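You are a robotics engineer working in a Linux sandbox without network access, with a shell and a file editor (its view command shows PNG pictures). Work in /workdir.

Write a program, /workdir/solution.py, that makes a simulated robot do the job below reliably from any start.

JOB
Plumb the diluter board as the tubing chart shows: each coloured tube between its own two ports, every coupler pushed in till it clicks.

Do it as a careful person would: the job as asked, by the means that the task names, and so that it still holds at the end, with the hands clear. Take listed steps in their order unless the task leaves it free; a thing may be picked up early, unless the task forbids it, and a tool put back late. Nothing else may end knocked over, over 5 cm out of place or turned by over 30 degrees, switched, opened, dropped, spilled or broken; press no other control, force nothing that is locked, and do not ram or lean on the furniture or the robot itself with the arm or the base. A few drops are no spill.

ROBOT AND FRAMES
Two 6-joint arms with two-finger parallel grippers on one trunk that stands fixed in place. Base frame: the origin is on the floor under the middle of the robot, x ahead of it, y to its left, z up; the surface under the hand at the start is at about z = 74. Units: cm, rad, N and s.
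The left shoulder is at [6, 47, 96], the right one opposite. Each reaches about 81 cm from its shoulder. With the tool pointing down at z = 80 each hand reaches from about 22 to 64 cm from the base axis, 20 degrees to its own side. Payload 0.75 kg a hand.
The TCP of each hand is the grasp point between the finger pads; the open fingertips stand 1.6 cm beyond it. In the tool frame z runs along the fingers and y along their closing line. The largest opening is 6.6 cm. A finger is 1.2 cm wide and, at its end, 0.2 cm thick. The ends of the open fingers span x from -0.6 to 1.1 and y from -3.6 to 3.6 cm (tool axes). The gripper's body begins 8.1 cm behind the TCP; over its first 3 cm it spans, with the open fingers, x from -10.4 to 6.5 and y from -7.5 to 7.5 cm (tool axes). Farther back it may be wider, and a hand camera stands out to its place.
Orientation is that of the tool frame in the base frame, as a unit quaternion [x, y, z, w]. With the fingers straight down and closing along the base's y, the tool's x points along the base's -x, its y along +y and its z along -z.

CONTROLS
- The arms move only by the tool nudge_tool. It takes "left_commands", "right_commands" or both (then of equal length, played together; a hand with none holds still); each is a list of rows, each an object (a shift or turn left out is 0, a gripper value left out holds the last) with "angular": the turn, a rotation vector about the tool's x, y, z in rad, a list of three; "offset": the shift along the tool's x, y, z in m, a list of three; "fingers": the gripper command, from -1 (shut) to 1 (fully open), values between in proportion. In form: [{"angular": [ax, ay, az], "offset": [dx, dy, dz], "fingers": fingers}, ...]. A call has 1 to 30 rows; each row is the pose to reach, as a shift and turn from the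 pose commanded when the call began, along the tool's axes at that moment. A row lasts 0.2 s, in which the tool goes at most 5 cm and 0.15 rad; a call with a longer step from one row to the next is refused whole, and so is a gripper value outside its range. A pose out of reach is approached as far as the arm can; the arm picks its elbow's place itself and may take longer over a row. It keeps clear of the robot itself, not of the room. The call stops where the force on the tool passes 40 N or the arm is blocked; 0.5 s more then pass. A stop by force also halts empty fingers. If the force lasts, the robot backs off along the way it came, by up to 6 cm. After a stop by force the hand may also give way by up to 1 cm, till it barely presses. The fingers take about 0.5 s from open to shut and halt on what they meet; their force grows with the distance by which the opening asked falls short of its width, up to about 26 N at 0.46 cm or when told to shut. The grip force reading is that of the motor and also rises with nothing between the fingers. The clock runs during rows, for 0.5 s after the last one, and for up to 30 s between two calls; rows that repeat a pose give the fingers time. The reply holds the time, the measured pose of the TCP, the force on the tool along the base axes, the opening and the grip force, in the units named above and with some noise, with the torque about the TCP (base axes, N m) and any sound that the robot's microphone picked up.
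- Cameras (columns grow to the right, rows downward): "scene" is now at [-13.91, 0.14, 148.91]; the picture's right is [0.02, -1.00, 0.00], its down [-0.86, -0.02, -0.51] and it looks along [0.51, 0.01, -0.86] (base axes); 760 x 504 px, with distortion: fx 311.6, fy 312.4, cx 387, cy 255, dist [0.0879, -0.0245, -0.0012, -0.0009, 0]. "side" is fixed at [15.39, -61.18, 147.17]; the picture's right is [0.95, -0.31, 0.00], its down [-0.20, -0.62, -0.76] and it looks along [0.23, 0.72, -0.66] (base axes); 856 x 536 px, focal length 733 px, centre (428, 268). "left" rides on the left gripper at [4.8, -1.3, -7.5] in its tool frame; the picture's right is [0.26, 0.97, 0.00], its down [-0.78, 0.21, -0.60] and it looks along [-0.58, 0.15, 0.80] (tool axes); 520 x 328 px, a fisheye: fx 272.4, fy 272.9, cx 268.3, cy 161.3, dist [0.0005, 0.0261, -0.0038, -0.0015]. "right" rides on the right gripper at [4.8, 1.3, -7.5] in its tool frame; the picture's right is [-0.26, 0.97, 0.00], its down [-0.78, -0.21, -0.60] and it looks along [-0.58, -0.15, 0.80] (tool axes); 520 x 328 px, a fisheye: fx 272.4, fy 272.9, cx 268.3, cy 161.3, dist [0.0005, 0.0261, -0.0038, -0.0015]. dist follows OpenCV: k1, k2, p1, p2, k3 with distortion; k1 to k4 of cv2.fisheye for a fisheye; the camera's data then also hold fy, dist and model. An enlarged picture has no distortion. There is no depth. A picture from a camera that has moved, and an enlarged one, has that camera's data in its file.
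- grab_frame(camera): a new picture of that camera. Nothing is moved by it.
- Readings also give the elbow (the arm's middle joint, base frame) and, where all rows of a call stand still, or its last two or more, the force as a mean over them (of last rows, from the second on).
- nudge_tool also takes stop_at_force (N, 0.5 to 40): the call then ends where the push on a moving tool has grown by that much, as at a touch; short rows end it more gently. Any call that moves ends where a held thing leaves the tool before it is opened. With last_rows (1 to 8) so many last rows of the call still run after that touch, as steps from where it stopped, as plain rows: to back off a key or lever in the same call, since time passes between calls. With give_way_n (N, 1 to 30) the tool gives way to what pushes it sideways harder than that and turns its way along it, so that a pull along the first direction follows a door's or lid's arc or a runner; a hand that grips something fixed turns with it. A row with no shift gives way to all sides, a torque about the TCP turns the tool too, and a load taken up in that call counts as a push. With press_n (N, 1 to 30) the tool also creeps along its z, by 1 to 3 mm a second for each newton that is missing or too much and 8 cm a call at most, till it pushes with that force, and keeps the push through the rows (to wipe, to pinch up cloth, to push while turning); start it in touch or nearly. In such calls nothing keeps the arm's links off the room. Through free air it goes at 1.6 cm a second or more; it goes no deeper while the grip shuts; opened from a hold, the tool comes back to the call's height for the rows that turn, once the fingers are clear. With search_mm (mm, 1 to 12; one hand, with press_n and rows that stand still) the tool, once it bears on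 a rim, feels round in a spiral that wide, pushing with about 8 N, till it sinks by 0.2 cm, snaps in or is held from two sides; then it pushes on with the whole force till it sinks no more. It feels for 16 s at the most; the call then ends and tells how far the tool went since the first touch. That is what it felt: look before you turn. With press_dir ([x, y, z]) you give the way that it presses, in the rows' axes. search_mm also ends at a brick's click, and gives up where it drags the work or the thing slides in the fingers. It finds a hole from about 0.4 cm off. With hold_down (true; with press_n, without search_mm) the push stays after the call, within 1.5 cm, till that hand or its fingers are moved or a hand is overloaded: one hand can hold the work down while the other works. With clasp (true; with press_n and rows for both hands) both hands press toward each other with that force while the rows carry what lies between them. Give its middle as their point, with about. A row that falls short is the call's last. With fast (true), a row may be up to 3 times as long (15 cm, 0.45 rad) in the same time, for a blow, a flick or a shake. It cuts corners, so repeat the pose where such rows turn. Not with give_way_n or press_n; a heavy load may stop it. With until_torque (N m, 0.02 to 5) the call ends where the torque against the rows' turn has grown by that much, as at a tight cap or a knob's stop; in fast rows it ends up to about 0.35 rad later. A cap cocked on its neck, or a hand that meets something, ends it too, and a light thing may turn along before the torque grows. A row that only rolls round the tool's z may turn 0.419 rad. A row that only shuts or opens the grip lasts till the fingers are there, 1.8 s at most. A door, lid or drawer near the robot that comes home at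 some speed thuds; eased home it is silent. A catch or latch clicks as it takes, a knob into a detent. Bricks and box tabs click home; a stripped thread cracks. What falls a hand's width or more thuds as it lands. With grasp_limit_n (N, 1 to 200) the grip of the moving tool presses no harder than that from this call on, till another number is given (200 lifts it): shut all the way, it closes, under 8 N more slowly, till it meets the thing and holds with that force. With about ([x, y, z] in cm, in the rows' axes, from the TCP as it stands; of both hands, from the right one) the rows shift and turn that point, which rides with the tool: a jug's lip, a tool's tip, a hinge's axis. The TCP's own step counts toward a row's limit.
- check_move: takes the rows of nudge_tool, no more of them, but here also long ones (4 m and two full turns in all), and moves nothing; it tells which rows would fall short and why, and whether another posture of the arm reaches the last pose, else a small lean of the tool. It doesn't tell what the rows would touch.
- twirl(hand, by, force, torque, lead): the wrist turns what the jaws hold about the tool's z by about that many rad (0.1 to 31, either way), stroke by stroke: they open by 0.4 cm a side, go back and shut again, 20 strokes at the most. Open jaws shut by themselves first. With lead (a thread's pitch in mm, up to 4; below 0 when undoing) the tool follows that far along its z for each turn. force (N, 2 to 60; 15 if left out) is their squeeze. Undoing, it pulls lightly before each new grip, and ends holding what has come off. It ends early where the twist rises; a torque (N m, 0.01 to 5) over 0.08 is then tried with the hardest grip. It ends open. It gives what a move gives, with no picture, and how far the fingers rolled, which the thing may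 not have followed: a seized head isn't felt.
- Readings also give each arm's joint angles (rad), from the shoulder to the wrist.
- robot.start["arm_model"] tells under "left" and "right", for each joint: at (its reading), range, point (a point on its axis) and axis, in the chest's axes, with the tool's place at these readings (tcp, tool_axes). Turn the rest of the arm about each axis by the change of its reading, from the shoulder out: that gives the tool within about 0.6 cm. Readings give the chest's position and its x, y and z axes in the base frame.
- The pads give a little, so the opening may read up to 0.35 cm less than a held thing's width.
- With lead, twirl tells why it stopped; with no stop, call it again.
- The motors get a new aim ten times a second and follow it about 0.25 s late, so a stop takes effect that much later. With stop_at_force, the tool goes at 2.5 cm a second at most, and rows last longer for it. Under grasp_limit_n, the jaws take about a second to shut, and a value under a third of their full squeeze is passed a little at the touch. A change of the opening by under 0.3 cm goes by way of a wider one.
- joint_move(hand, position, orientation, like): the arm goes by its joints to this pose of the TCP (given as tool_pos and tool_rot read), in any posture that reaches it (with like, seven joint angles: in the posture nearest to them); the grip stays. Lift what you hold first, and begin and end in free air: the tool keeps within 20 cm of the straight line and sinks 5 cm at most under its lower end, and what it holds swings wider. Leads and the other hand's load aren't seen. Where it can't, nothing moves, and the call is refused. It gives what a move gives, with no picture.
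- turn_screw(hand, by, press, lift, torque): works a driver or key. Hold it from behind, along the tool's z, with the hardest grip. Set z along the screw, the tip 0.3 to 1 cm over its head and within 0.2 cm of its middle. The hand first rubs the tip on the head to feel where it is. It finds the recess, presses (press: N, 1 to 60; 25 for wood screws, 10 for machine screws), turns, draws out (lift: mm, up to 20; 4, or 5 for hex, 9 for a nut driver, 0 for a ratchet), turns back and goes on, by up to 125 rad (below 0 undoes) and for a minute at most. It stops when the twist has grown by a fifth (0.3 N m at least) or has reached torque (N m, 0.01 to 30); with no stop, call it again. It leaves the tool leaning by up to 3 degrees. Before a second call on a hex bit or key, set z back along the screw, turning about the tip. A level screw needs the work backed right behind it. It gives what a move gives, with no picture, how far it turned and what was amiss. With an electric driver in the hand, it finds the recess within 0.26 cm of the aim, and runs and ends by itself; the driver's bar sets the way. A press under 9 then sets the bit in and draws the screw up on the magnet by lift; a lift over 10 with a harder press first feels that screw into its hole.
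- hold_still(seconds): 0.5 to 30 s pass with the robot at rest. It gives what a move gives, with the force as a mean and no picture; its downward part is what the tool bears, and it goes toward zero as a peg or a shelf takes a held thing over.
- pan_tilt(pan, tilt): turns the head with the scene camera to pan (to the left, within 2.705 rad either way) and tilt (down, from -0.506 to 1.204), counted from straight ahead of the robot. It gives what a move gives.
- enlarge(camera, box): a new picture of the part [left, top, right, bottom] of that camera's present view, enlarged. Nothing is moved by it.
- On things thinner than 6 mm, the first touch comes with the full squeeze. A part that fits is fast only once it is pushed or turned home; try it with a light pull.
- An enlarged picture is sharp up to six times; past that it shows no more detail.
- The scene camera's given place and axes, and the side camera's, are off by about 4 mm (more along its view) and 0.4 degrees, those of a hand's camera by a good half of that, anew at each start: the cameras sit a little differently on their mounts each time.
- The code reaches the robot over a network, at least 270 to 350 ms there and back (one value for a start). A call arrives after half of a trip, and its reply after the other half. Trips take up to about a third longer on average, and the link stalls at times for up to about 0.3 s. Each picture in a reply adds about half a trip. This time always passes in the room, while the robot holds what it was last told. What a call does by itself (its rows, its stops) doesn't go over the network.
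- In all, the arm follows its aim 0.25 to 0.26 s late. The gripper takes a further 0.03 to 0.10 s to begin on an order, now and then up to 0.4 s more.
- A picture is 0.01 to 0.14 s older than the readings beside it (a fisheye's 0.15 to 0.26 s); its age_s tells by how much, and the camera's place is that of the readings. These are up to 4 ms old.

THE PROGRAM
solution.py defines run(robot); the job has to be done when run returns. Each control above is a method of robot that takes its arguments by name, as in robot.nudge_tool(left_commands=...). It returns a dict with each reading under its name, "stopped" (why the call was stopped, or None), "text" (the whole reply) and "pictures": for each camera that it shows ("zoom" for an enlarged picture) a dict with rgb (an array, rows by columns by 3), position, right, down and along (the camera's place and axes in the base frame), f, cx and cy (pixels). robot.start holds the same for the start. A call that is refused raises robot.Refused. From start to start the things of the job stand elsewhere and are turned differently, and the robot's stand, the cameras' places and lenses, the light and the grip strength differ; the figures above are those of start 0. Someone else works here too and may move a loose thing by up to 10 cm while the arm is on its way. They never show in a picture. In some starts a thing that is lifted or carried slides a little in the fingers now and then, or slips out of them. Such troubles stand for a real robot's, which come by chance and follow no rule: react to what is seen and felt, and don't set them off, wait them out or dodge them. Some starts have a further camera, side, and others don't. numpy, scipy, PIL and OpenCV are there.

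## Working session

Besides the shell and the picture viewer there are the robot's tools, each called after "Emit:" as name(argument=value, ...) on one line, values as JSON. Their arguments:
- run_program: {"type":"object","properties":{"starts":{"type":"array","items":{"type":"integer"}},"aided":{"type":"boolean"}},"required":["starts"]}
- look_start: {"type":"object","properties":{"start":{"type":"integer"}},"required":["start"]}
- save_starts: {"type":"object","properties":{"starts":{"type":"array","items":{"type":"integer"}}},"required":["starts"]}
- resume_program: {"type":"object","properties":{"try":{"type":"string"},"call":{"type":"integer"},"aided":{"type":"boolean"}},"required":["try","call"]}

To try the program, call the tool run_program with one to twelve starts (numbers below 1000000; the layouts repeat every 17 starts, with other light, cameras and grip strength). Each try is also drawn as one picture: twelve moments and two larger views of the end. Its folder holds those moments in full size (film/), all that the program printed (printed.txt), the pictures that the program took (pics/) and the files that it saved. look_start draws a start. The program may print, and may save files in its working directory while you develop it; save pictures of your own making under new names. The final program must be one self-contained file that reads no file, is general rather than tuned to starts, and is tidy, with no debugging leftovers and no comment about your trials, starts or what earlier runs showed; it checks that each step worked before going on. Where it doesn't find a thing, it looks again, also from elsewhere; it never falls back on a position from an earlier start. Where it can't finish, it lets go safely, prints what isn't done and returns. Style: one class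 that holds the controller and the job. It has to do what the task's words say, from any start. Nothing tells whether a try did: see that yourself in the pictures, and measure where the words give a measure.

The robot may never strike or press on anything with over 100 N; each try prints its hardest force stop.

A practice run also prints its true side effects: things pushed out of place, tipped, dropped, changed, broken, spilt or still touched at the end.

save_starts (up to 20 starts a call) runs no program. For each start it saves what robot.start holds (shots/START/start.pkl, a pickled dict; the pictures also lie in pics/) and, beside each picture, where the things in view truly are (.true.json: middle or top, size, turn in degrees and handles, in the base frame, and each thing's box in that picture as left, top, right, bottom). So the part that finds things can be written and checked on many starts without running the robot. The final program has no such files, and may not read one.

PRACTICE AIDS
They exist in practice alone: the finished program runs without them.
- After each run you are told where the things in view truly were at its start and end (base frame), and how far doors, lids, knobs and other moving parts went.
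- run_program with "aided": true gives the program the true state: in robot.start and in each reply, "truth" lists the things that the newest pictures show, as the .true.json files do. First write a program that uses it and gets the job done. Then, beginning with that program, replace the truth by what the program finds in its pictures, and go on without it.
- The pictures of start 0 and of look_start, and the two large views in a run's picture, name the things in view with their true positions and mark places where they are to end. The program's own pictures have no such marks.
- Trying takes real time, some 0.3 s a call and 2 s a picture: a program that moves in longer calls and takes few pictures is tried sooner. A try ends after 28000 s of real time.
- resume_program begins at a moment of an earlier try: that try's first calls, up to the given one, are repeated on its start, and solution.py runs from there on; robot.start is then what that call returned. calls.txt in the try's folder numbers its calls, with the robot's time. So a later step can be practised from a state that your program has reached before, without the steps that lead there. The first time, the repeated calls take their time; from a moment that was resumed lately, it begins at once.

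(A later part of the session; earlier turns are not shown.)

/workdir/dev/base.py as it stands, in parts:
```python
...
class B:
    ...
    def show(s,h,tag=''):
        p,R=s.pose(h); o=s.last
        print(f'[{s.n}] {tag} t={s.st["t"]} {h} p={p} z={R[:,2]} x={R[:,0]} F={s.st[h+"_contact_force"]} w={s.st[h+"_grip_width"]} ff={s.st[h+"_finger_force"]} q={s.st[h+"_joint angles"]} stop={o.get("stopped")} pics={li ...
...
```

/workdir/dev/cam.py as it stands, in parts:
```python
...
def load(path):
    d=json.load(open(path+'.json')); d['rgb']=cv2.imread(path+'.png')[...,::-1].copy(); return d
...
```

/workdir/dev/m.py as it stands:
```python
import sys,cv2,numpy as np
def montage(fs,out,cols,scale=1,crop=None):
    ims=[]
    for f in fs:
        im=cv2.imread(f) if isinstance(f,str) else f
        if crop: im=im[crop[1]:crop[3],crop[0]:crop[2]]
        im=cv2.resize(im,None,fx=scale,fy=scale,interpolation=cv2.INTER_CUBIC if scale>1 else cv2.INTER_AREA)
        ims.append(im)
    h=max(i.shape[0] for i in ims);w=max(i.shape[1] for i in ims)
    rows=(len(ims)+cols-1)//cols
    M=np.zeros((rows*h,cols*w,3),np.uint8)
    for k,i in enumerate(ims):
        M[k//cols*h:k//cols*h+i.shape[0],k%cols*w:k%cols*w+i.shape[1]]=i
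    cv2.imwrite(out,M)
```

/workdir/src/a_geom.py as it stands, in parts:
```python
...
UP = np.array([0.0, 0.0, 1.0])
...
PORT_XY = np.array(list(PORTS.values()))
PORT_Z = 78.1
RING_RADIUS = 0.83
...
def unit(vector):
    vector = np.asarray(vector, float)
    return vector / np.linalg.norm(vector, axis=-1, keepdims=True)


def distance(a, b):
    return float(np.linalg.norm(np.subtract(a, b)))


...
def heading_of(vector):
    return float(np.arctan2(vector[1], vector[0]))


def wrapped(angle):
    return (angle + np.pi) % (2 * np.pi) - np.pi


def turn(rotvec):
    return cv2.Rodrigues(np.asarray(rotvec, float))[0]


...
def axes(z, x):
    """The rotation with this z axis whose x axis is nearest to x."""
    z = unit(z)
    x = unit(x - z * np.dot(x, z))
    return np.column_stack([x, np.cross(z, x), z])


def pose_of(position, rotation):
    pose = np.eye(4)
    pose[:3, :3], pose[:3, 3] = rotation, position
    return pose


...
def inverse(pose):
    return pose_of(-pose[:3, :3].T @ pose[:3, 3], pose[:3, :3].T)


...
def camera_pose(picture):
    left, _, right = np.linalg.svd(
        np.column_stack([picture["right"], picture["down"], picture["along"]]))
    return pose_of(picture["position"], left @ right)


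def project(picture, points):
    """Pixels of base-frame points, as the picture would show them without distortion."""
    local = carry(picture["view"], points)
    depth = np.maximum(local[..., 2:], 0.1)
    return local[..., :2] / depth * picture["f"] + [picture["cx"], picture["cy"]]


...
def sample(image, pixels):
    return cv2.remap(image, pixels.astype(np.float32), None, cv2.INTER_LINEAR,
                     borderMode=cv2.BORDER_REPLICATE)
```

View /workdir/view/a.png

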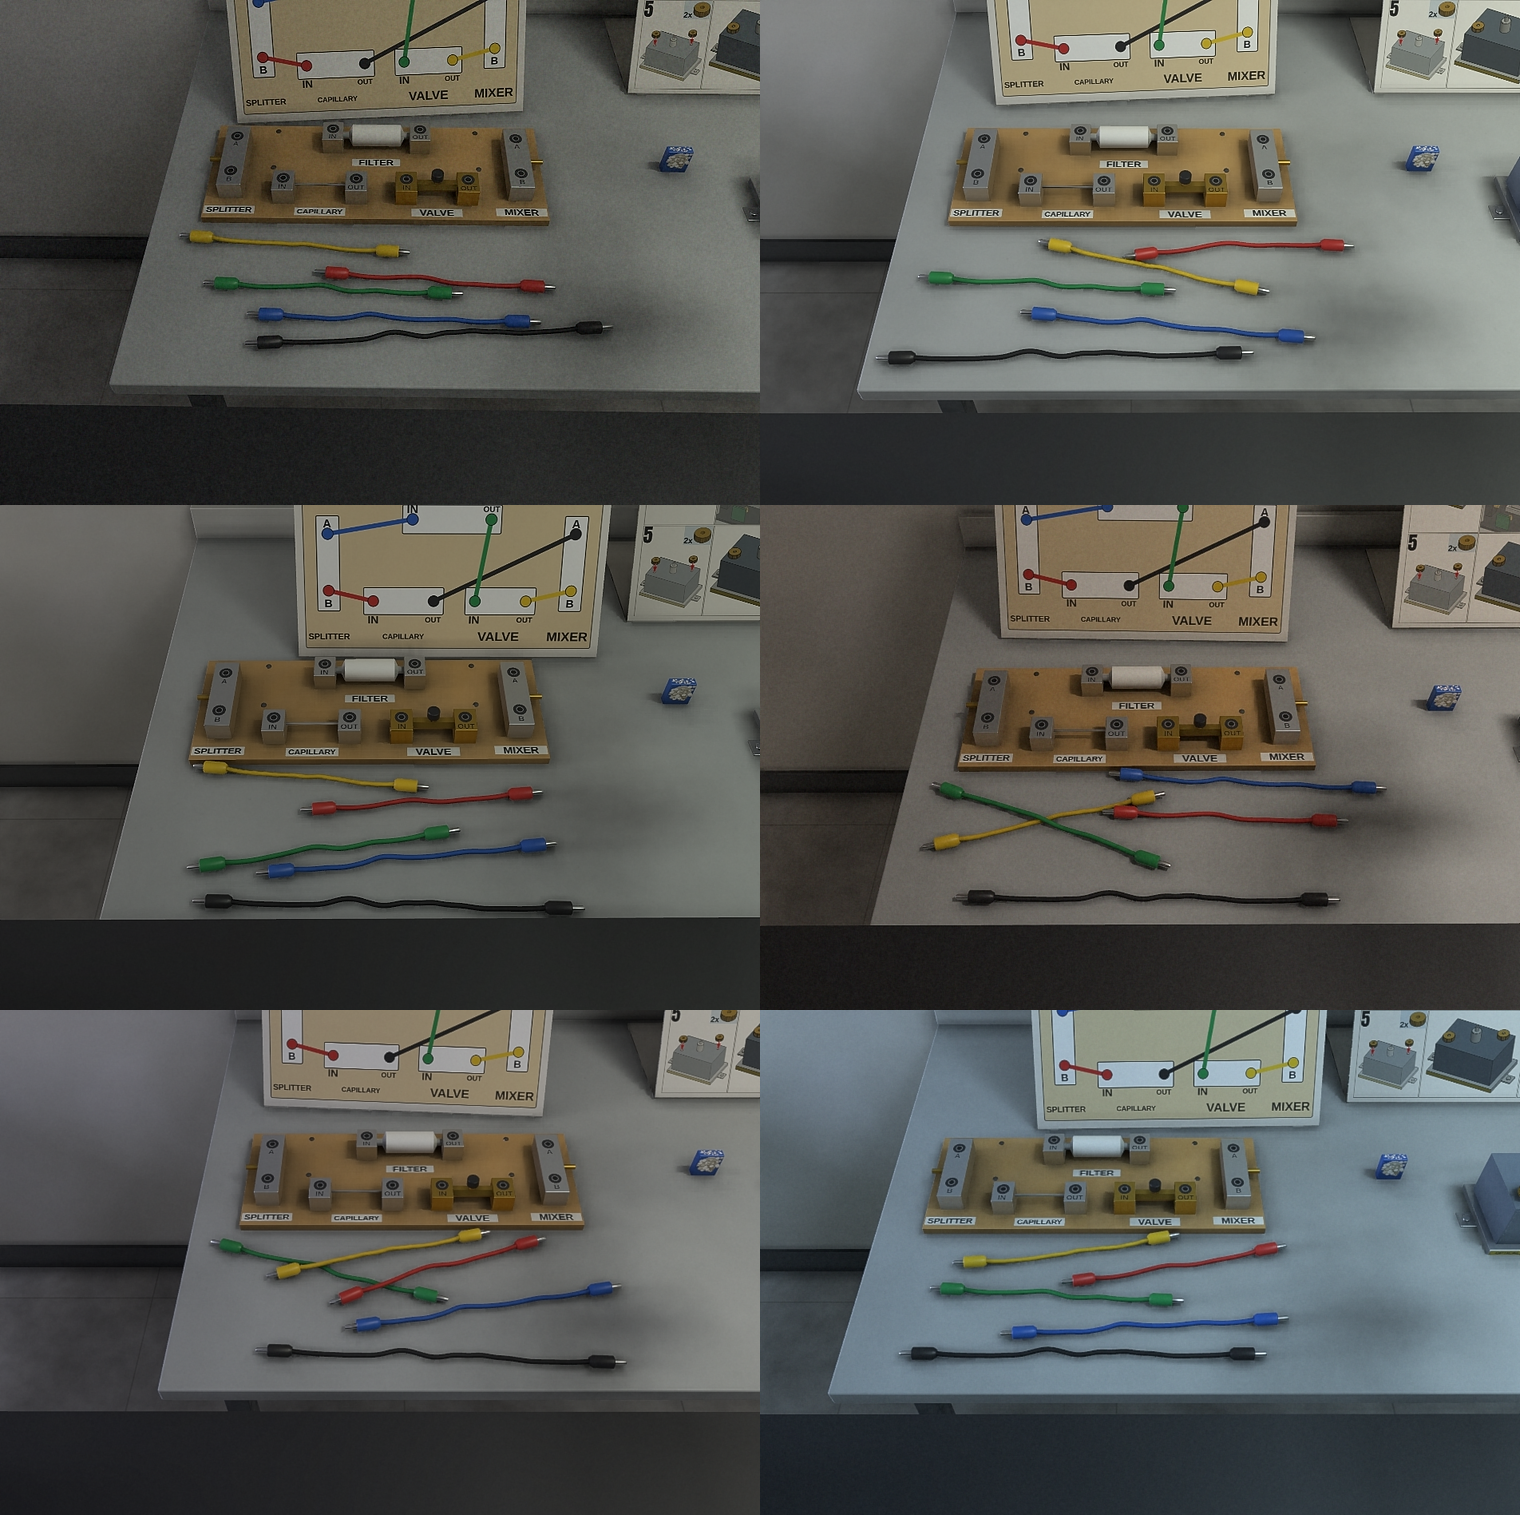

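```bash
cd /workdir; cat > dev/logs.py <<'EOF'
import pickle,glob
def entries(pattern,prefix=''):
    for d in sorted(glob.glob('/workdir/runs/'+pattern)):
        try: st,log=pickle.load(open(d+'/log.pkl','rb'))
        except FileNotFoundError: continue
        for i,(name,tag,k,s) in enumerate(log):
            if s['pictures'] and tag.startswith(prefix): yield d.split('/')[-1],i,tag,k,s,list(s['pictures'].values())[0]
EOF
python3 -c "
import sys; sys.path.insert(0,'dev')
from m import montage
from logs import *
L=[p['rgb'][...,::-1] for d,i,t,k,s,p in entries('010_*','look')][:15]
P=[p['rgb'][...,::-1] for d,i,t,k,s,p in entries('010_*','port')][:15]
montage(L+P,'view/a.png',6,0.55)
"
```

```text
(no output)
```

View /workdir/view/a.png

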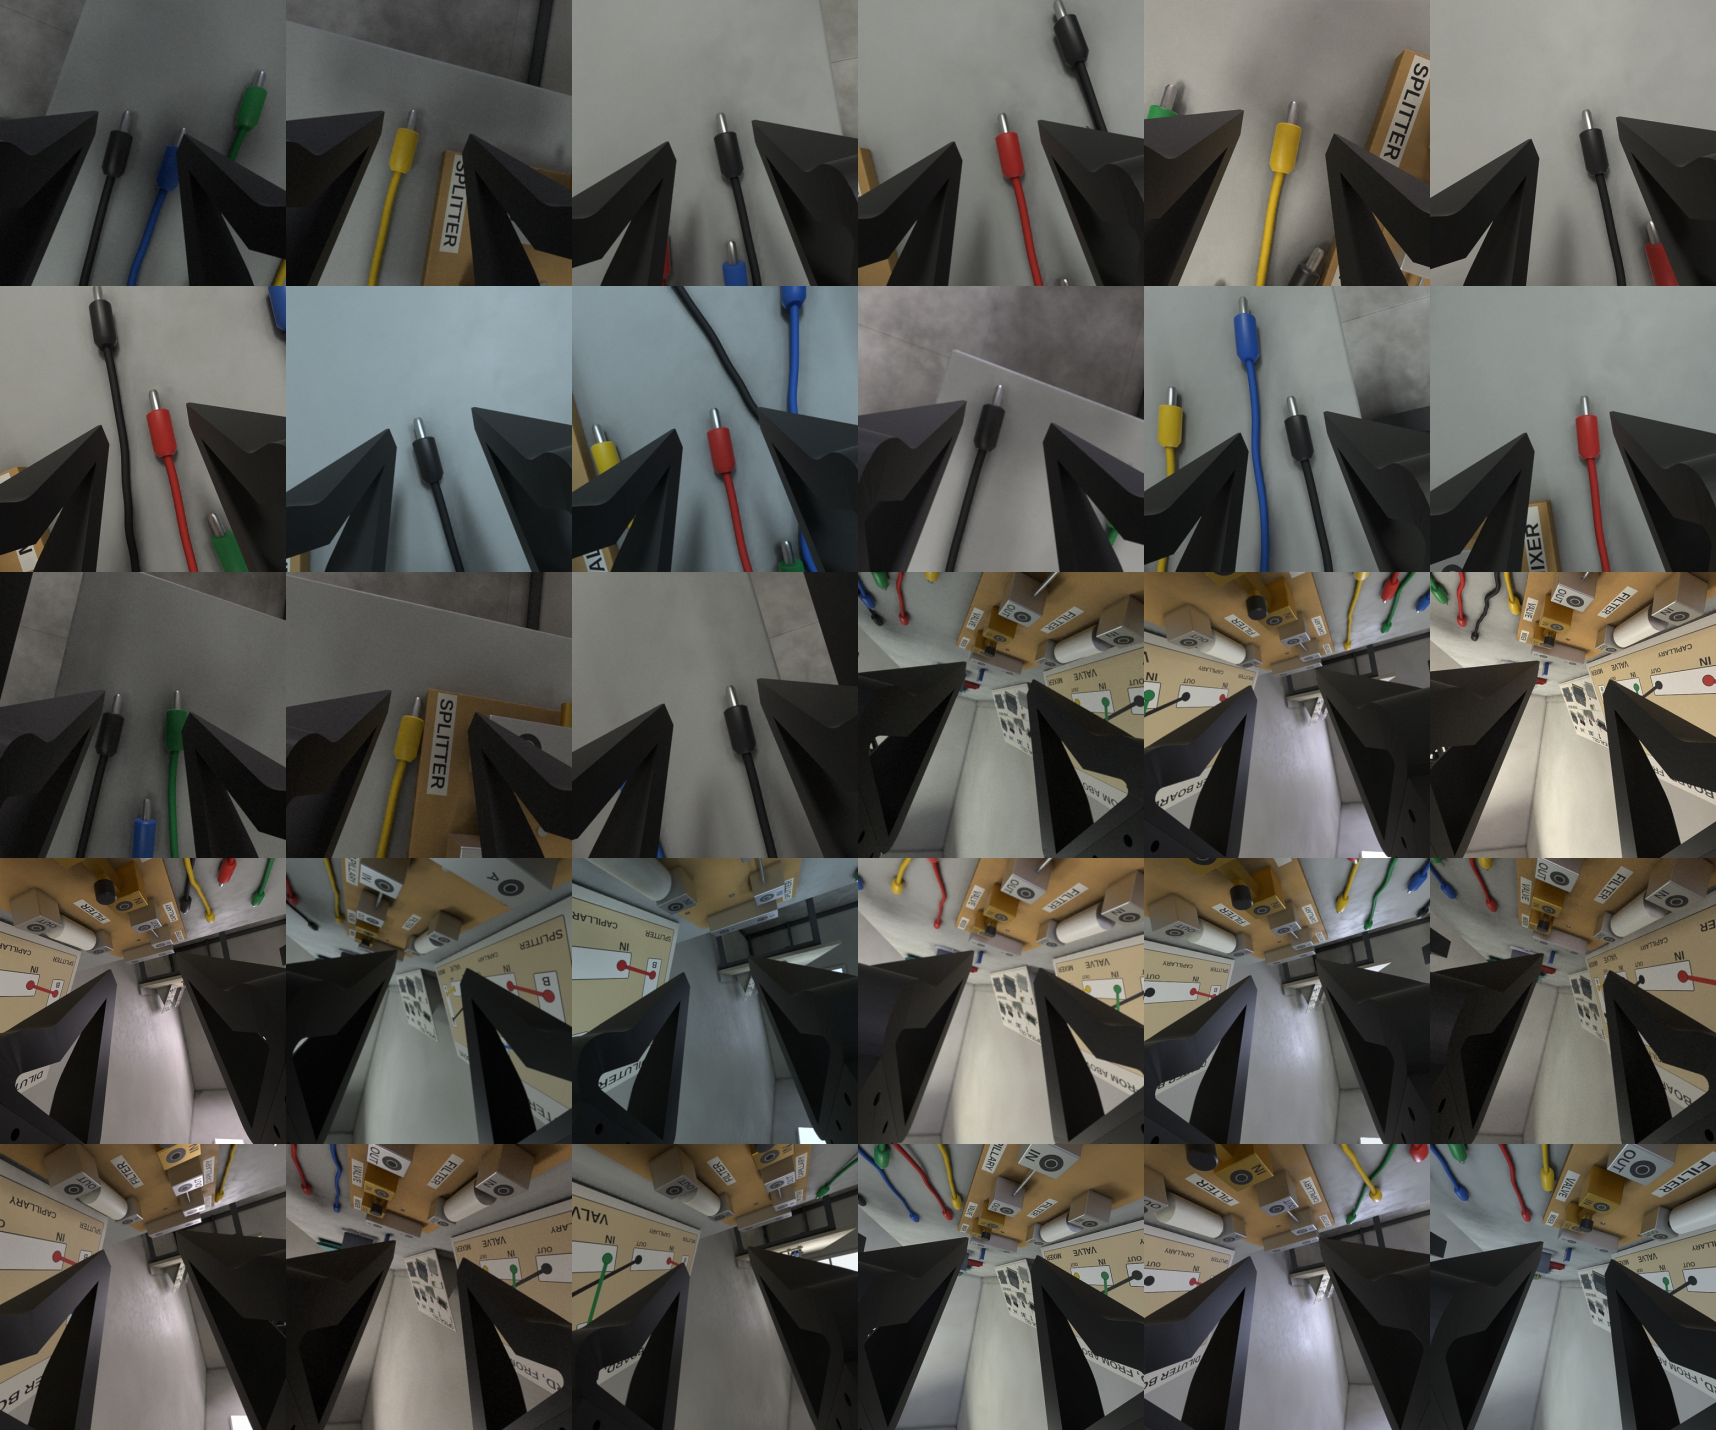

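```bash
cd /workdir; cat > src/b_vision0.py <<'EOF'
def develop(shot):
    picture = dict(shot)
    picture["eye"] = np.asarray(shot["position"], float)
    picture["view"] = inverse(camera_pose(shot))
    return picture
EOF
cat > dev/col.py <<'EOF'
exec(open('src/a_geom.py').read()); exec(open('src/b_vision0.py').read())
import sys; sys.path.insert(0,'dev')
from logs import *
from m import montage
np.set_printoptions(precision=2, suppress=True, linewidth=200)
H=[];S=[]
for d,i,t,k,s,p in entries('010_*','table'):
    p=develop(p); im=p['rgb'].astype(np.float32)
    g=np.array([[x,y,74] for x in range(26,44,2) for y in range(-30,15,2)],float)
    w=np.median(sample(im,project(p,g)[None])[0],axis=0)
    n=im/w*0.5
    hsv=cv2.cvtColor(cv2.GaussianBlur(n,(0,0),0.7),cv2.COLOR_RGB2HSV)
    print(d,w,end=' ')
    H.append(cv2.applyColorMap((np.clip(((hsv[...,0]+20)%360)/85,0,1)*255).astype(np.uint8),cv2.COLORMAP_JET)[100:400,150:600]*(hsv[100:400,150:600,1:2]>0.3))
    H.append(cv2.applyColorMap((np.clip(hsv[...,1],0,1)*255).astype(np.uint8),cv2.COLORMAP_JET)[100:400,150:600])
    for col in ['blue','green','red','yellow','black']:
        c=[np.array(t['centre']) for t in s['truth'] if t['name']==col+' coupler'][0]
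        u=project(p,c).astype(int); patch=hsv[u[1]-9:u[1]+10,u[0]-9:u[0]+10].reshape(-1,3)
        sel=patch[np.argsort(patch[:,2] if col=='black' else -patch[:,1])[:90]]
        print(col,np.median(sel,axis=0),end=' ')
    print()
montage(H,'view/a.png',4,0.9)
EOF
python3 dev/col.py
```

```text
010_start1 [93.48 94.55 91.03] blue [220.08   0.73   0.51] green [138.52   0.64   0.41] red [2.01 0.73 0.56] yellow [47.13  0.81  0.66] black [202.68   0.06   0.12] 
010_start11 [111.84 112.16 107.83] blue [221.13   0.71   0.49] green [138.46   0.6    0.37] red [1.93 0.71 0.52] yellow [47.08  0.76  0.59] black [47.76  0.04  0.12] 
010_start13 [ 99.59 104.34 106.38] blue [219.66   0.7    0.62] green [138.44   0.64   0.49] red [3.04 0.72 0.62] yellow [48.38  0.76  0.8 ] black [182.21   0.05   0.15] 
010_start3 [127.2  132.94 128.68] blue [220.95   0.7    0.52] green [138.38   0.6    0.38] red [3.26 0.72 0.55] yellow [47.07  0.77  0.67] black [238.44   0.04   0.11] 
010_start4 [90.61 91.74 86.83] blue [221.05   0.7    0.58] green [138.81   0.62   0.43] red [2.22 0.7  0.6 ] yellow [46.84  0.79  0.71] black [218.28   0.04   0.14] 
010_start7 [103.62  95.09  88.09] blue [37.7   0.59  0.5 ] green [142.59   0.25   0.44] red [27.78  0.7   0.57] yellow [57.23  0.12  0.53] black [191.15   0.05   0.44] 
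010_start8 [103.88 104.66 103.92] blue [220.64   0.69   0.53] green [141.89   0.63   0.41] red [1.89 0.69 0.57] yellow [46.67  0.76  0.69] black [233.26   0.05   0.14] 
010_start9 [109.85 127.47 140.09] blue [219.92   0.7    0.51] green [139.53   0.62   0.41] red [1.97 0.69 0.52] yellow [46.95  0.76  0.65] black [211.49   0.08   0.13] 
```

View /workdir/view/a.png

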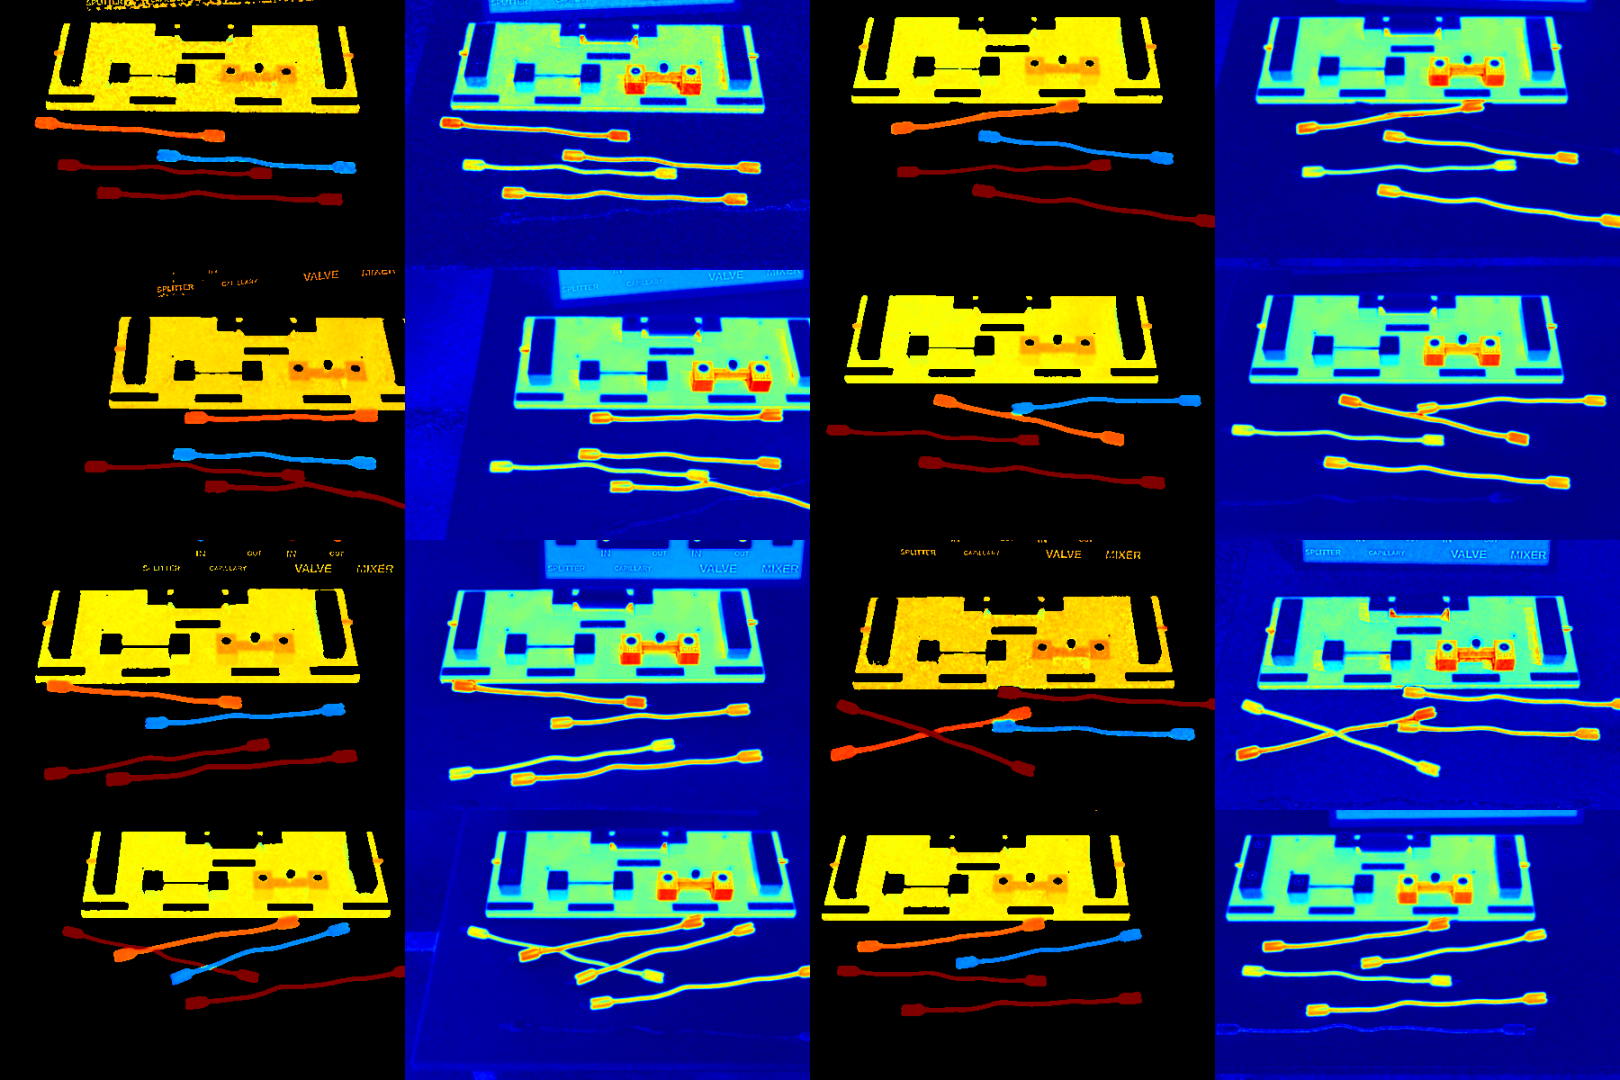

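```bash
cd /workdir; rm src/b_vision0.py; cat > src/b_vision.py <<'EOF'


# ---------------------------------------------------------------- looking

HUES = {"blue": 220, "green": 139, "red": 2, "yellow": 47}
COLOURS = (*HUES, "black")


def ramp(values, zero, one):
    return np.clip((values - zero) / (one - zero), 0, 1)


def grey_cast(rgb):
    """The colour that this camera gives to the grey things that fill most of its view."""
    pixels = cv2.blur(rgb.astype(np.float32), (5, 5))[::4, ::4].reshape(-1, 3)
    pixels = pixels[(pixels.min(axis=1) > 35) & (pixels.max(axis=1) < 245)]
    return np.median(pixels / pixels.mean(axis=1, keepdims=True), axis=0)


def develop(shot, cast=None):
    """An enlarged picture with its colour cast taken out and its camera's place worked out."""
    cast = grey_cast(shot["rgb"]) if cast is None else cast
    rgb = cv2.GaussianBlur((shot["rgb"] / cast / 255).astype(np.float32), (0, 0), 0.7)
    return {"rgb": rgb, "hsv": cv2.cvtColor(rgb, cv2.COLOR_RGB2HSV), "cast": cast,
            "shade": np.log(rgb.mean(axis=2) + 0.03),
            "eye": np.asarray(shot["position"], float), "view": inverse(camera_pose(shot)),
            "f": shot["f"], "cx": shot["cx"], "cy": shot["cy"]}


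def disc(radius):
    return cv2.getStructuringElement(cv2.MORPH_ELLIPSE, (2 * int(radius) + 1,) * 2)


def likeness(picture, colour, depth):
    """For each pixel, from 0 to 1, how much it looks like a tube of this colour at this depth."""
    hue, saturation, value = cv2.split(picture["hsv"])
    if colour in HUES:
        off_hue = np.abs((hue - HUES[colour] + 180) % 360 - 180)
        slack = 10 if colour == "yellow" else 24
        return ramp(off_hue, slack, slack / 2) * ramp(saturation, 0.3, 0.5)
    span = 2 * int(2.2 * picture["f"] / depth) + 1
    around = cv2.morphologyEx(cv2.medianBlur(value, 5), cv2.MORPH_CLOSE,
                              np.ones((span, span), np.uint8))
    return (ramp(value / (around + 0.01), 0.7, 0.4)
            * ramp(saturation * value / (around + 0.01), 0.25, 0.12))


def cover(picture, bodies):
    """A mask of what these convex bodies, each a set of points, hide in the picture."""
    mask = np.zeros(picture["shade"].shape, np.uint8)
    for points in bodies:
        pixels = np.clip(project(picture, points), -9999, 9999).astype(np.int32)
        cv2.fillConvexPoly(mask, cv2.convexHull(pixels), 1)
    return mask.astype(np.float32)


def climb(score, trials, step, rounds=10):
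    """The best parameters, and their score, found by scattering ever closer round the best."""
    random = np.random.default_rng(0)
    for _ in range(rounds):
        best = trials[np.argsort(-score(trials))[:8]]
        scatter = random.normal(size=(len(best), 40, len(step))) * step
        trials = np.concatenate([best, (best[:, None] + scatter).reshape(-1, len(step))])
        step = step * 0.8
    scores = score(trials)
    return trials[scores.argmax()], float(scores.max())


def fit_edges(picture, outline, start, spread, reach, hidden=None):
    """Lay a model's outline on the picture's edges, keeping within spread of start.

    outline(parameters) gives points and their outward directions. Returns the parameters and
    the share of the points in view that ended on an edge."""
    spread = np.asarray(spread, float)
    parameters = np.array(start, float)
    height, width = picture["shade"].shape
    for window in np.geomspace(max(reach, 2.5), 2.5, 6):
        points, outward = outline(parameters)
        pixels = project(picture, points)
        normals = unit(project(picture, points + 0.01 * outward) - pixels)
        steps = np.arange(-np.ceil(window) - 1, np.ceil(window) + 1.1, 0.25)
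        across = pixels[:, None] + steps[:, None] * normals[:, None]
        sideways = normals[:, None, ::-1] * [1, -1]
        profile = sum(sample(picture["rgb"], across + side * sideways) for side in (-1.5, 0, 1.5))
        slope = np.linalg.norm(profile[:, 8:] - profile[:, :-8], axis=2)
        slope /= profile.mean(axis=(1, 2))[:, None] + 0.15
        steps = steps[4:-4]
        peak = (slope * np.exp(-0.5 * (steps / window) ** 2)).argmax(axis=1)
        strength = slope[np.arange(len(peak)), peak]
        crest = np.maximum(slope - 0.6 * strength[:, None], 0)
        crest *= np.abs(steps - steps[peak][:, None]) < 2
        misses = (crest * steps).sum(axis=1) / (crest.sum(axis=1) + 1e-9)
        seen = ((pixels > 2) & (pixels < [width - 3, height - 3])).all(axis=1)
        if hidden is not None:
            seen &= sample(hidden, pixels[None])[0] < 0.5
        trust = seen * ramp(strength, 0.06, 0.3)
        gradient = np.column_stack([
            ((project(picture, outline(parameters + nudge)[0]) - pixels) * normals).sum(axis=1)
            for nudge in np.diag(spread * 1e-3)]) * 1e3
        change = np.zeros(len(spread))
        for scale in (window, window / 2, window / 4):
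            weights = trust / (1 + ((misses - gradient @ change) / scale) ** 2) ** 2 / 2
            change = np.linalg.solve(
                gradient.T * weights @ gradient + np.eye(len(spread)),
                gradient.T @ (weights * misses) - (parameters - start) / spread)
        parameters = parameters + change * spread
    on_edge = (np.abs(misses - gradient @ change) < 1.2) & (trust > 0.2)
    return parameters, on_edge.sum() / max(seen.sum(), 0.4 * len(seen))


# A coupler's profile, as (place along its axis, radius).
BARREL, STEM, TUBE = 0.75, 0.29, 0.3
FRONT_RIM = np.array([(0.62, BARREL), (0.7, 0.67)])
REAR_RIM = np.array([(-1.7, BARREL), (-2.1, 0.5)])
TIP = 2.1


def silhouette(eye, centres, axis, stem=False):
    """Points on the outlines of couplers seen from eye, and the outward direction at each."""
    to_eye = eye - centres
    along = (to_eye * axis).sum(axis=-1, keepdims=True)
    away = np.maximum(np.linalg.norm(to_eye - along * axis, axis=-1, keepdims=True), 1.5)
    sideways = np.cross(axis, to_eye) / away
    lengthways = axis * np.linalg.norm(to_eye, axis=-1, keepdims=True) / away
    sides = [(place, BARREL) for place in np.linspace(-1.6, 0.55, 12)]
    if stem:
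        sides += [(place, STEM) for place in np.linspace(1.0, 1.7, 5)]
    points, outward = [], []
    for place, radius in sides:
        for sign in (1, -1):
            points.append(centres + place * axis
                          + sign * sideways * radius / np.sqrt(1 - (radius / away) ** 2))
            outward.append(sign * sideways)
    for rim, end, offsets in ((FRONT_RIM, 1, (0.36, 0.43, 0.5, 0.57)), (REAR_RIM, -1, (0.37, 0.44))):
        for offset in offsets:
            bulge = np.sqrt(rim[:, 1] ** 2 - offset ** 2) * np.sign(end * (rim[:, 0] - along))
            places = along + (rim[:, 0] - along) * away / (away - bulge)
            place = end * (end * places).max(axis=-1, keepdims=True)
            for sign in (1, -1):
                points.append(centres + place * axis + sign * offset * sideways)
                outward.append(end * lengthways)
    return np.stack(points, axis=-2), np.stack(outward, axis=-2)


def coupler_scores(picture, like, centres, axis, gap, hidden=None):
    """How well couplers at these places match the likeness image: 1 at best, 0 for no match."""
    def look(points):
        pixels = project(picture, points)
        seen = 1 if hidden is None else 1 - sample(hidden, pixels)
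        return sample(like, pixels) * seen + 0.3 * (1 - seen)

    points, outward = silhouette(picture["eye"], centres, axis)
    contrast = look(points - gap * outward) - look(points + gap * outward)
    spine = look(centres[:, None] + np.array([-3.0, -2.5, -1.5, -0.7, 0.1, 1.7])[:, None]
                 * axis[:, None])
    return 0.7 * contrast.mean(axis=1) + spine @ [0.075, 0.075, 0.05, 0.05, 0.05, -0.15]


def fit_coupler(picture, colour, centre, axis, reach, lean, hidden=None):
    """Find a coupler within reach (cm) and lean (rad) of a guess in a close picture.

    Returns its centre, its axis and how sure that is, from 0 to 1."""
    frame = axes(centre - picture["eye"], axis)
    tilts = axes(axis, frame[:, 1])[:, :2]
    depth = distance(centre, picture["eye"])
    like = likeness(picture, colour, depth)

    def placed(parameters):
        return (centre + parameters[..., :3] @ frame.T,
                unit(axis + parameters[..., 3:] @ tilts.T))

    def score(gap):
        return lambda trials: (coupler_scores(picture, like, *placed(trials), gap, hidden)
                               - 0.02 * ((trials / spread) ** 2).sum(axis=1))

    spread = np.array([reach, reach, min(reach, 2.0), lean, lean])
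    trials = np.random.default_rng(0).uniform(-1, 1, (int(400 + 1500 * reach ** 2), 5)) * spread
    step = np.array([0.15, 0.15, 0.4, 0.08, 0.1])
    rough, _ = climb(score(0.25), trials, step, 6)
    rough, match = climb(score(0.1), rough[None], step / 2)
    fine, on_edge = fit_edges(
        picture, lambda parameters: silhouette(picture["eye"], *placed(parameters), stem=True),
        rough, [0.2, 0.2, 0.6, 0.1, 0.15], 0.08 * picture["f"] / depth, hidden)
    return *placed(fine), match, on_edge


def circle(radius, count):
    angles = np.arange(count) * 2 * np.pi / count
    return radius * np.column_stack([np.cos(angles), np.sin(angles), np.zeros(count)])


def ring_scores(picture, centres):
    """How much darker than the block round it a port's ring at each of these places would be."""
    def shade(radius):
        return sample(picture["shade"], project(picture, centres[:, None] + circle(radius, 16)))

    return np.tanh(2 * (shade(1.02) - shade(0.66))).mean(axis=1)


def fit_port(picture, centre, reach, hidden=None):
    """Find a port's ring within reach of a guess. Returns its centre and how sure that is."""
    frame = axes(centre - picture["eye"], UP)
    spread = np.array([reach, reach, min(reach, 1.5)])
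    trials = np.random.default_rng(0).uniform(-1, 1, (int(400 + 2500 * reach ** 2), 3)) * spread
    rough, match = climb(
        lambda trials: (ring_scores(picture, centre + trials @ frame.T)
                        - 0.03 * ((trials / spread) ** 2).sum(axis=1)),
        trials, np.array([0.06, 0.1, 0.5]))
    rim = circle(1, 64)

    def outline(parameters):
        outward = rim @ turn([*parameters[3:], 0]).T
        return centre + frame @ parameters[:3] + RING_RADIUS * outward, outward

    fine, on_edge = fit_edges(picture, outline, [*rough, 0, 0], [0.2, 0.2, 1.0, 0.06, 0.06],
                              0.1 * picture["f"] / distance(centre, picture["eye"]), hidden)
    return centre + frame @ fine[:3], fine[3:], match, on_edge


def board_pose(parameters):
    return pose_of([parameters[0], parameters[1], 0], turn([0, 0, parameters[2]]))


def find_board(picture):
    """The board's pose, from the pattern of its ten rings, and how clearly they show."""
    cell = 0.25
    xs, ys = np.arange(25, 80, cell), np.arange(-45, 45, cell)
    grid = np.stack(np.meshgrid(xs, ys, [PORT_Z], indexing="ij"), axis=-1)[:, :, 0]
    rings = np.stack([ring_scores(picture, row) for row in grid]).astype(np.float32)

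    def score(trials):
        places = (trials[:, :1] + 1j * trials[:, 1:2]
                  + np.exp(1j * trials[:, 2:]) * (PORT_XY @ [1, 1j]))
        cells = np.stack([places.imag - ys[0], places.real - xs[0]], axis=-1) / cell
        return sample(rings, cells).mean(axis=1)

    peaks = np.argwhere((rings == cv2.dilate(rings, disc(4))) & (rings > 0.25))
    peaks = peaks[np.argsort(-rings[tuple(peaks.T)])[:80]]
    if len(peaks) < 5:
        return np.eye(4), 0.0
    trials = np.array([[*(grid[tuple(peak)][:2] - turn([0, 0, yaw])[:2, :2] @ port), yaw]
                       for peak in peaks for port in PORT_XY[4:8]
                       for yaw in np.arange(-0.6, 0.61, 0.02)])
    best, match = climb(score, trials, np.array([0.15, 0.15, 0.01]))
    return board_pose(best), match
EOF
cat > dev/env.py <<'EOF'
import sys,glob,time,pickle; sys.path.insert(0,'/workdir/dev')
for f in sorted(glob.glob('/workdir/src/*.py')): exec(compile(open(f).read(),f,'exec'))
from logs import *
from m import montage
np.set_printoptions(precision=2, suppress=True, linewidth=200)
def T(s,h): return pose_of(s[h+'_tool_pos'],Rotation.from_quat(s[h+'_tool_rot']).as_matrix())
def bgr(p): return np.ascontiguousarray((np.clip(p['rgb']/max(0.3,np.percentile(p['rgb'],99)),0,1)**0.85*255).astype(np.uint8)[...,::-1])
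def dots(im,p,P,c=(255,0,255),r=1):
    for u in project(p,np.reshape(P,(-1,3))): cv2.circle(im,tuple(np.round(u*16).astype(int)),int(r*16),c,-1,cv2.LINE_AA,4)
EOF
cat > dev/t1.py <<'EOF'
exec(open('/workdir/dev/env.py').read())
ims=[]
for d,i,t,k,s,p in entries('010_*','table'):
    p=develop(p); t0=time.time(); B,m=find_board(p); print(d,p['cast'],B[:2,3],np.degrees(heading_of(B[:3,0])).round(1),round(m,2),round(time.time()-t0,2))
ims=[]
for d,i,t,k,s,p in entries('010_*','look'):
    h=k['camera']; col=t.split()[1]; p=develop(p)
    cs=sorted([np.array(t['centre']) for t in s['truth'] if t['name']==col+' coupler'],key=lambda c:distance(c,s[h+'_tool_pos']))
    ax=unit(T(s,h)[:3,2]*[1,1,0])
    t0=time.time(); c,a,m,e=fit_coupler(p,col,cs[0]+[1,-1,0.5],unit(ax+[0.2,0,0.2]),2.5,0.45)
    print(d,h,col,c-cs[0],'tilt %.1f yaw %.1f m %.2f e %.2f  %.2fs'%(np.degrees(np.arcsin(a[2])),np.degrees(wrapped(heading_of(a)-heading_of(ax))),m,e,time.time()-t0))
    im=bgr(p); dots(im,p,silhouette(p['eye'],c,a,True)[0]); dots(im,p,c+TIP*a,(0,255,0)); u=project(p,c).astype(int); u=np.clip(u,90,430)
    ims.append(im[u[1]-90:u[1]+90,u[0]-70:u[0]+70])
montage(ims,'/workdir/view/a.png',7,1.8)
EOF
python3 dev/t1.py
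```

```text
010_start1 [1.01 1.02 0.97] [55.99  0.54] -0.7 0.71 0.47
010_start11 [1.01 1.01 0.97] [57.67  1.5 ] 0.1 0.62 0.46
010_start13 [0.97 1.03 1.  ] [50.68 -8.76] -0.1 0.75 0.44
010_start3 [0.99 1.02 0.99] [55.87  2.15] -0.2 0.65 0.44
010_start4 [1.01 1.02 0.97] [50.2   1.25] 0.0 0.84 0.48
010_start7 [1.06 1.01 0.93] [49.14  0.5 ] 0.0 0.49 0.45
010_start8 [1.   1.01 1.  ] [56.2  -4.25] 0.0 0.72 0.43
010_start9 [0.87 1.02 1.1 ] [55.95  6.  ] 0.0 0.63 0.47
010_start1 left black [-0.57 -0.31 -0.56] tilt 6.3 yaw -1.5 m 0.87 e 0.96  0.19s
010_start1 left yellow [-0.42 -0.2  -0.18] tilt 6.5 yaw 0.2 m 0.99 e 0.96  0.13s
010_start1 right black [ 0.34  0.29 -0.58] tilt 5.1 yaw -0.5 m 0.91 e 0.89  0.12s
010_start1 right red [ 0.24  0.14 -0.41] tilt 7.8 yaw -0.7 m 0.99 e 0.85  0.10s
010_start11 left yellow [0.43 0.34 0.82] tilt 7.2 yaw 1.0 m 0.99 e 0.98  0.09s
010_start11 right black [-0.27  0.26 -0.48] tilt 7.2 yaw -0.6 m 0.90 e 0.93  0.08s
010_start11 right red [-0.19  0.28 -0.32] tilt 8.9 yaw -0.4 m 0.99 e 0.96  0.11s
010_start13 right black [0.84 1.49 0.4 ] tilt 2.5 yaw 1.6 m 0.91 e 0.85  0.14s
010_start13 right red [ 0.9   0.83 -0.6 ] tilt 14.8 yaw -3.2 m 0.98 e 0.93  0.31s
010_start3 left black [ 0.26  0.48 -0.58] tilt 4.2 yaw -3.1 m 0.89 e 0.98  0.20s
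010_start3 right black [ 0.35 -0.04 -0.66] tilt 5.9 yaw -0.3 m 0.93 e 0.91  0.19s
010_start3 right red [ 0.23  0.06 -0.47] tilt 6.7 yaw -8.2 m 0.98 e 0.85  0.17s
010_start4 left black [-0.89 -1.   -1.61] tilt 1.1 yaw -0.9 m 0.85 e 0.96  0.19s
010_start4 left yellow [-0.42 -1.01 -0.73] tilt 17.2 yaw -1.8 m 0.98 e 0.74  0.16s
010_start4 right black [-0.41  0.84 -0.05] tilt 2.3 yaw 1.9 m 0.91 e 0.91  0.16s
010_start4 right red [-0.25  0.68  0.24] tilt 7.2 yaw 2.8 m 0.98 e 0.80  0.16s
010_start7 left black [ 0.54  0.51 -0.22] tilt 3.1 yaw -1.9 m 0.66 e 0.93  0.16s
010_start7 left yellow [0.35 0.37 0.35] tilt 8.2 yaw -1.7 m 0.99 e 0.91  0.14s
010_start7 right black [ 1.84 -0.22 -0.12] tilt 8.8 yaw 2.6 m 0.91 e 0.96  0.12s
010_start7 right red [ 1.61 -0.1   0.13] tilt 8.2 yaw 3.2 m 0.99 e 1.00  0.09s
010_start8 left black [-0.19 -0.18 -0.21] tilt 4.7 yaw 1.3 m 0.88 e 0.91  0.11s
010_start8 right black [ 0.17 -0.68  0.43] tilt 2.6 yaw 0.0 m 0.91 e 0.93  0.12s
010_start8 right red [ 0.05 -0.83  0.42] tilt 8.1 yaw -2.7 m 0.99 e 0.83  0.12s
010_start9 left black [-0.86 -0.44 -0.59] tilt 3.5 yaw 2.1 m 0.87 e 0.91  0.10s
010_start9 left yellow [-0.47 -0.54 -0.22] tilt 7.8 yaw -3.5 m 0.99 e 0.85  0.11s
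010_start9 right black [-0.57  0.8  -0.71] tilt 4.0 yaw 0.3 m 0.91 e 0.93  0.09s
010_start9 right red [-0.31  0.77 -0.42] tilt 6.0 yaw 2.4 m 0.98 e 0.83  0.11s
```

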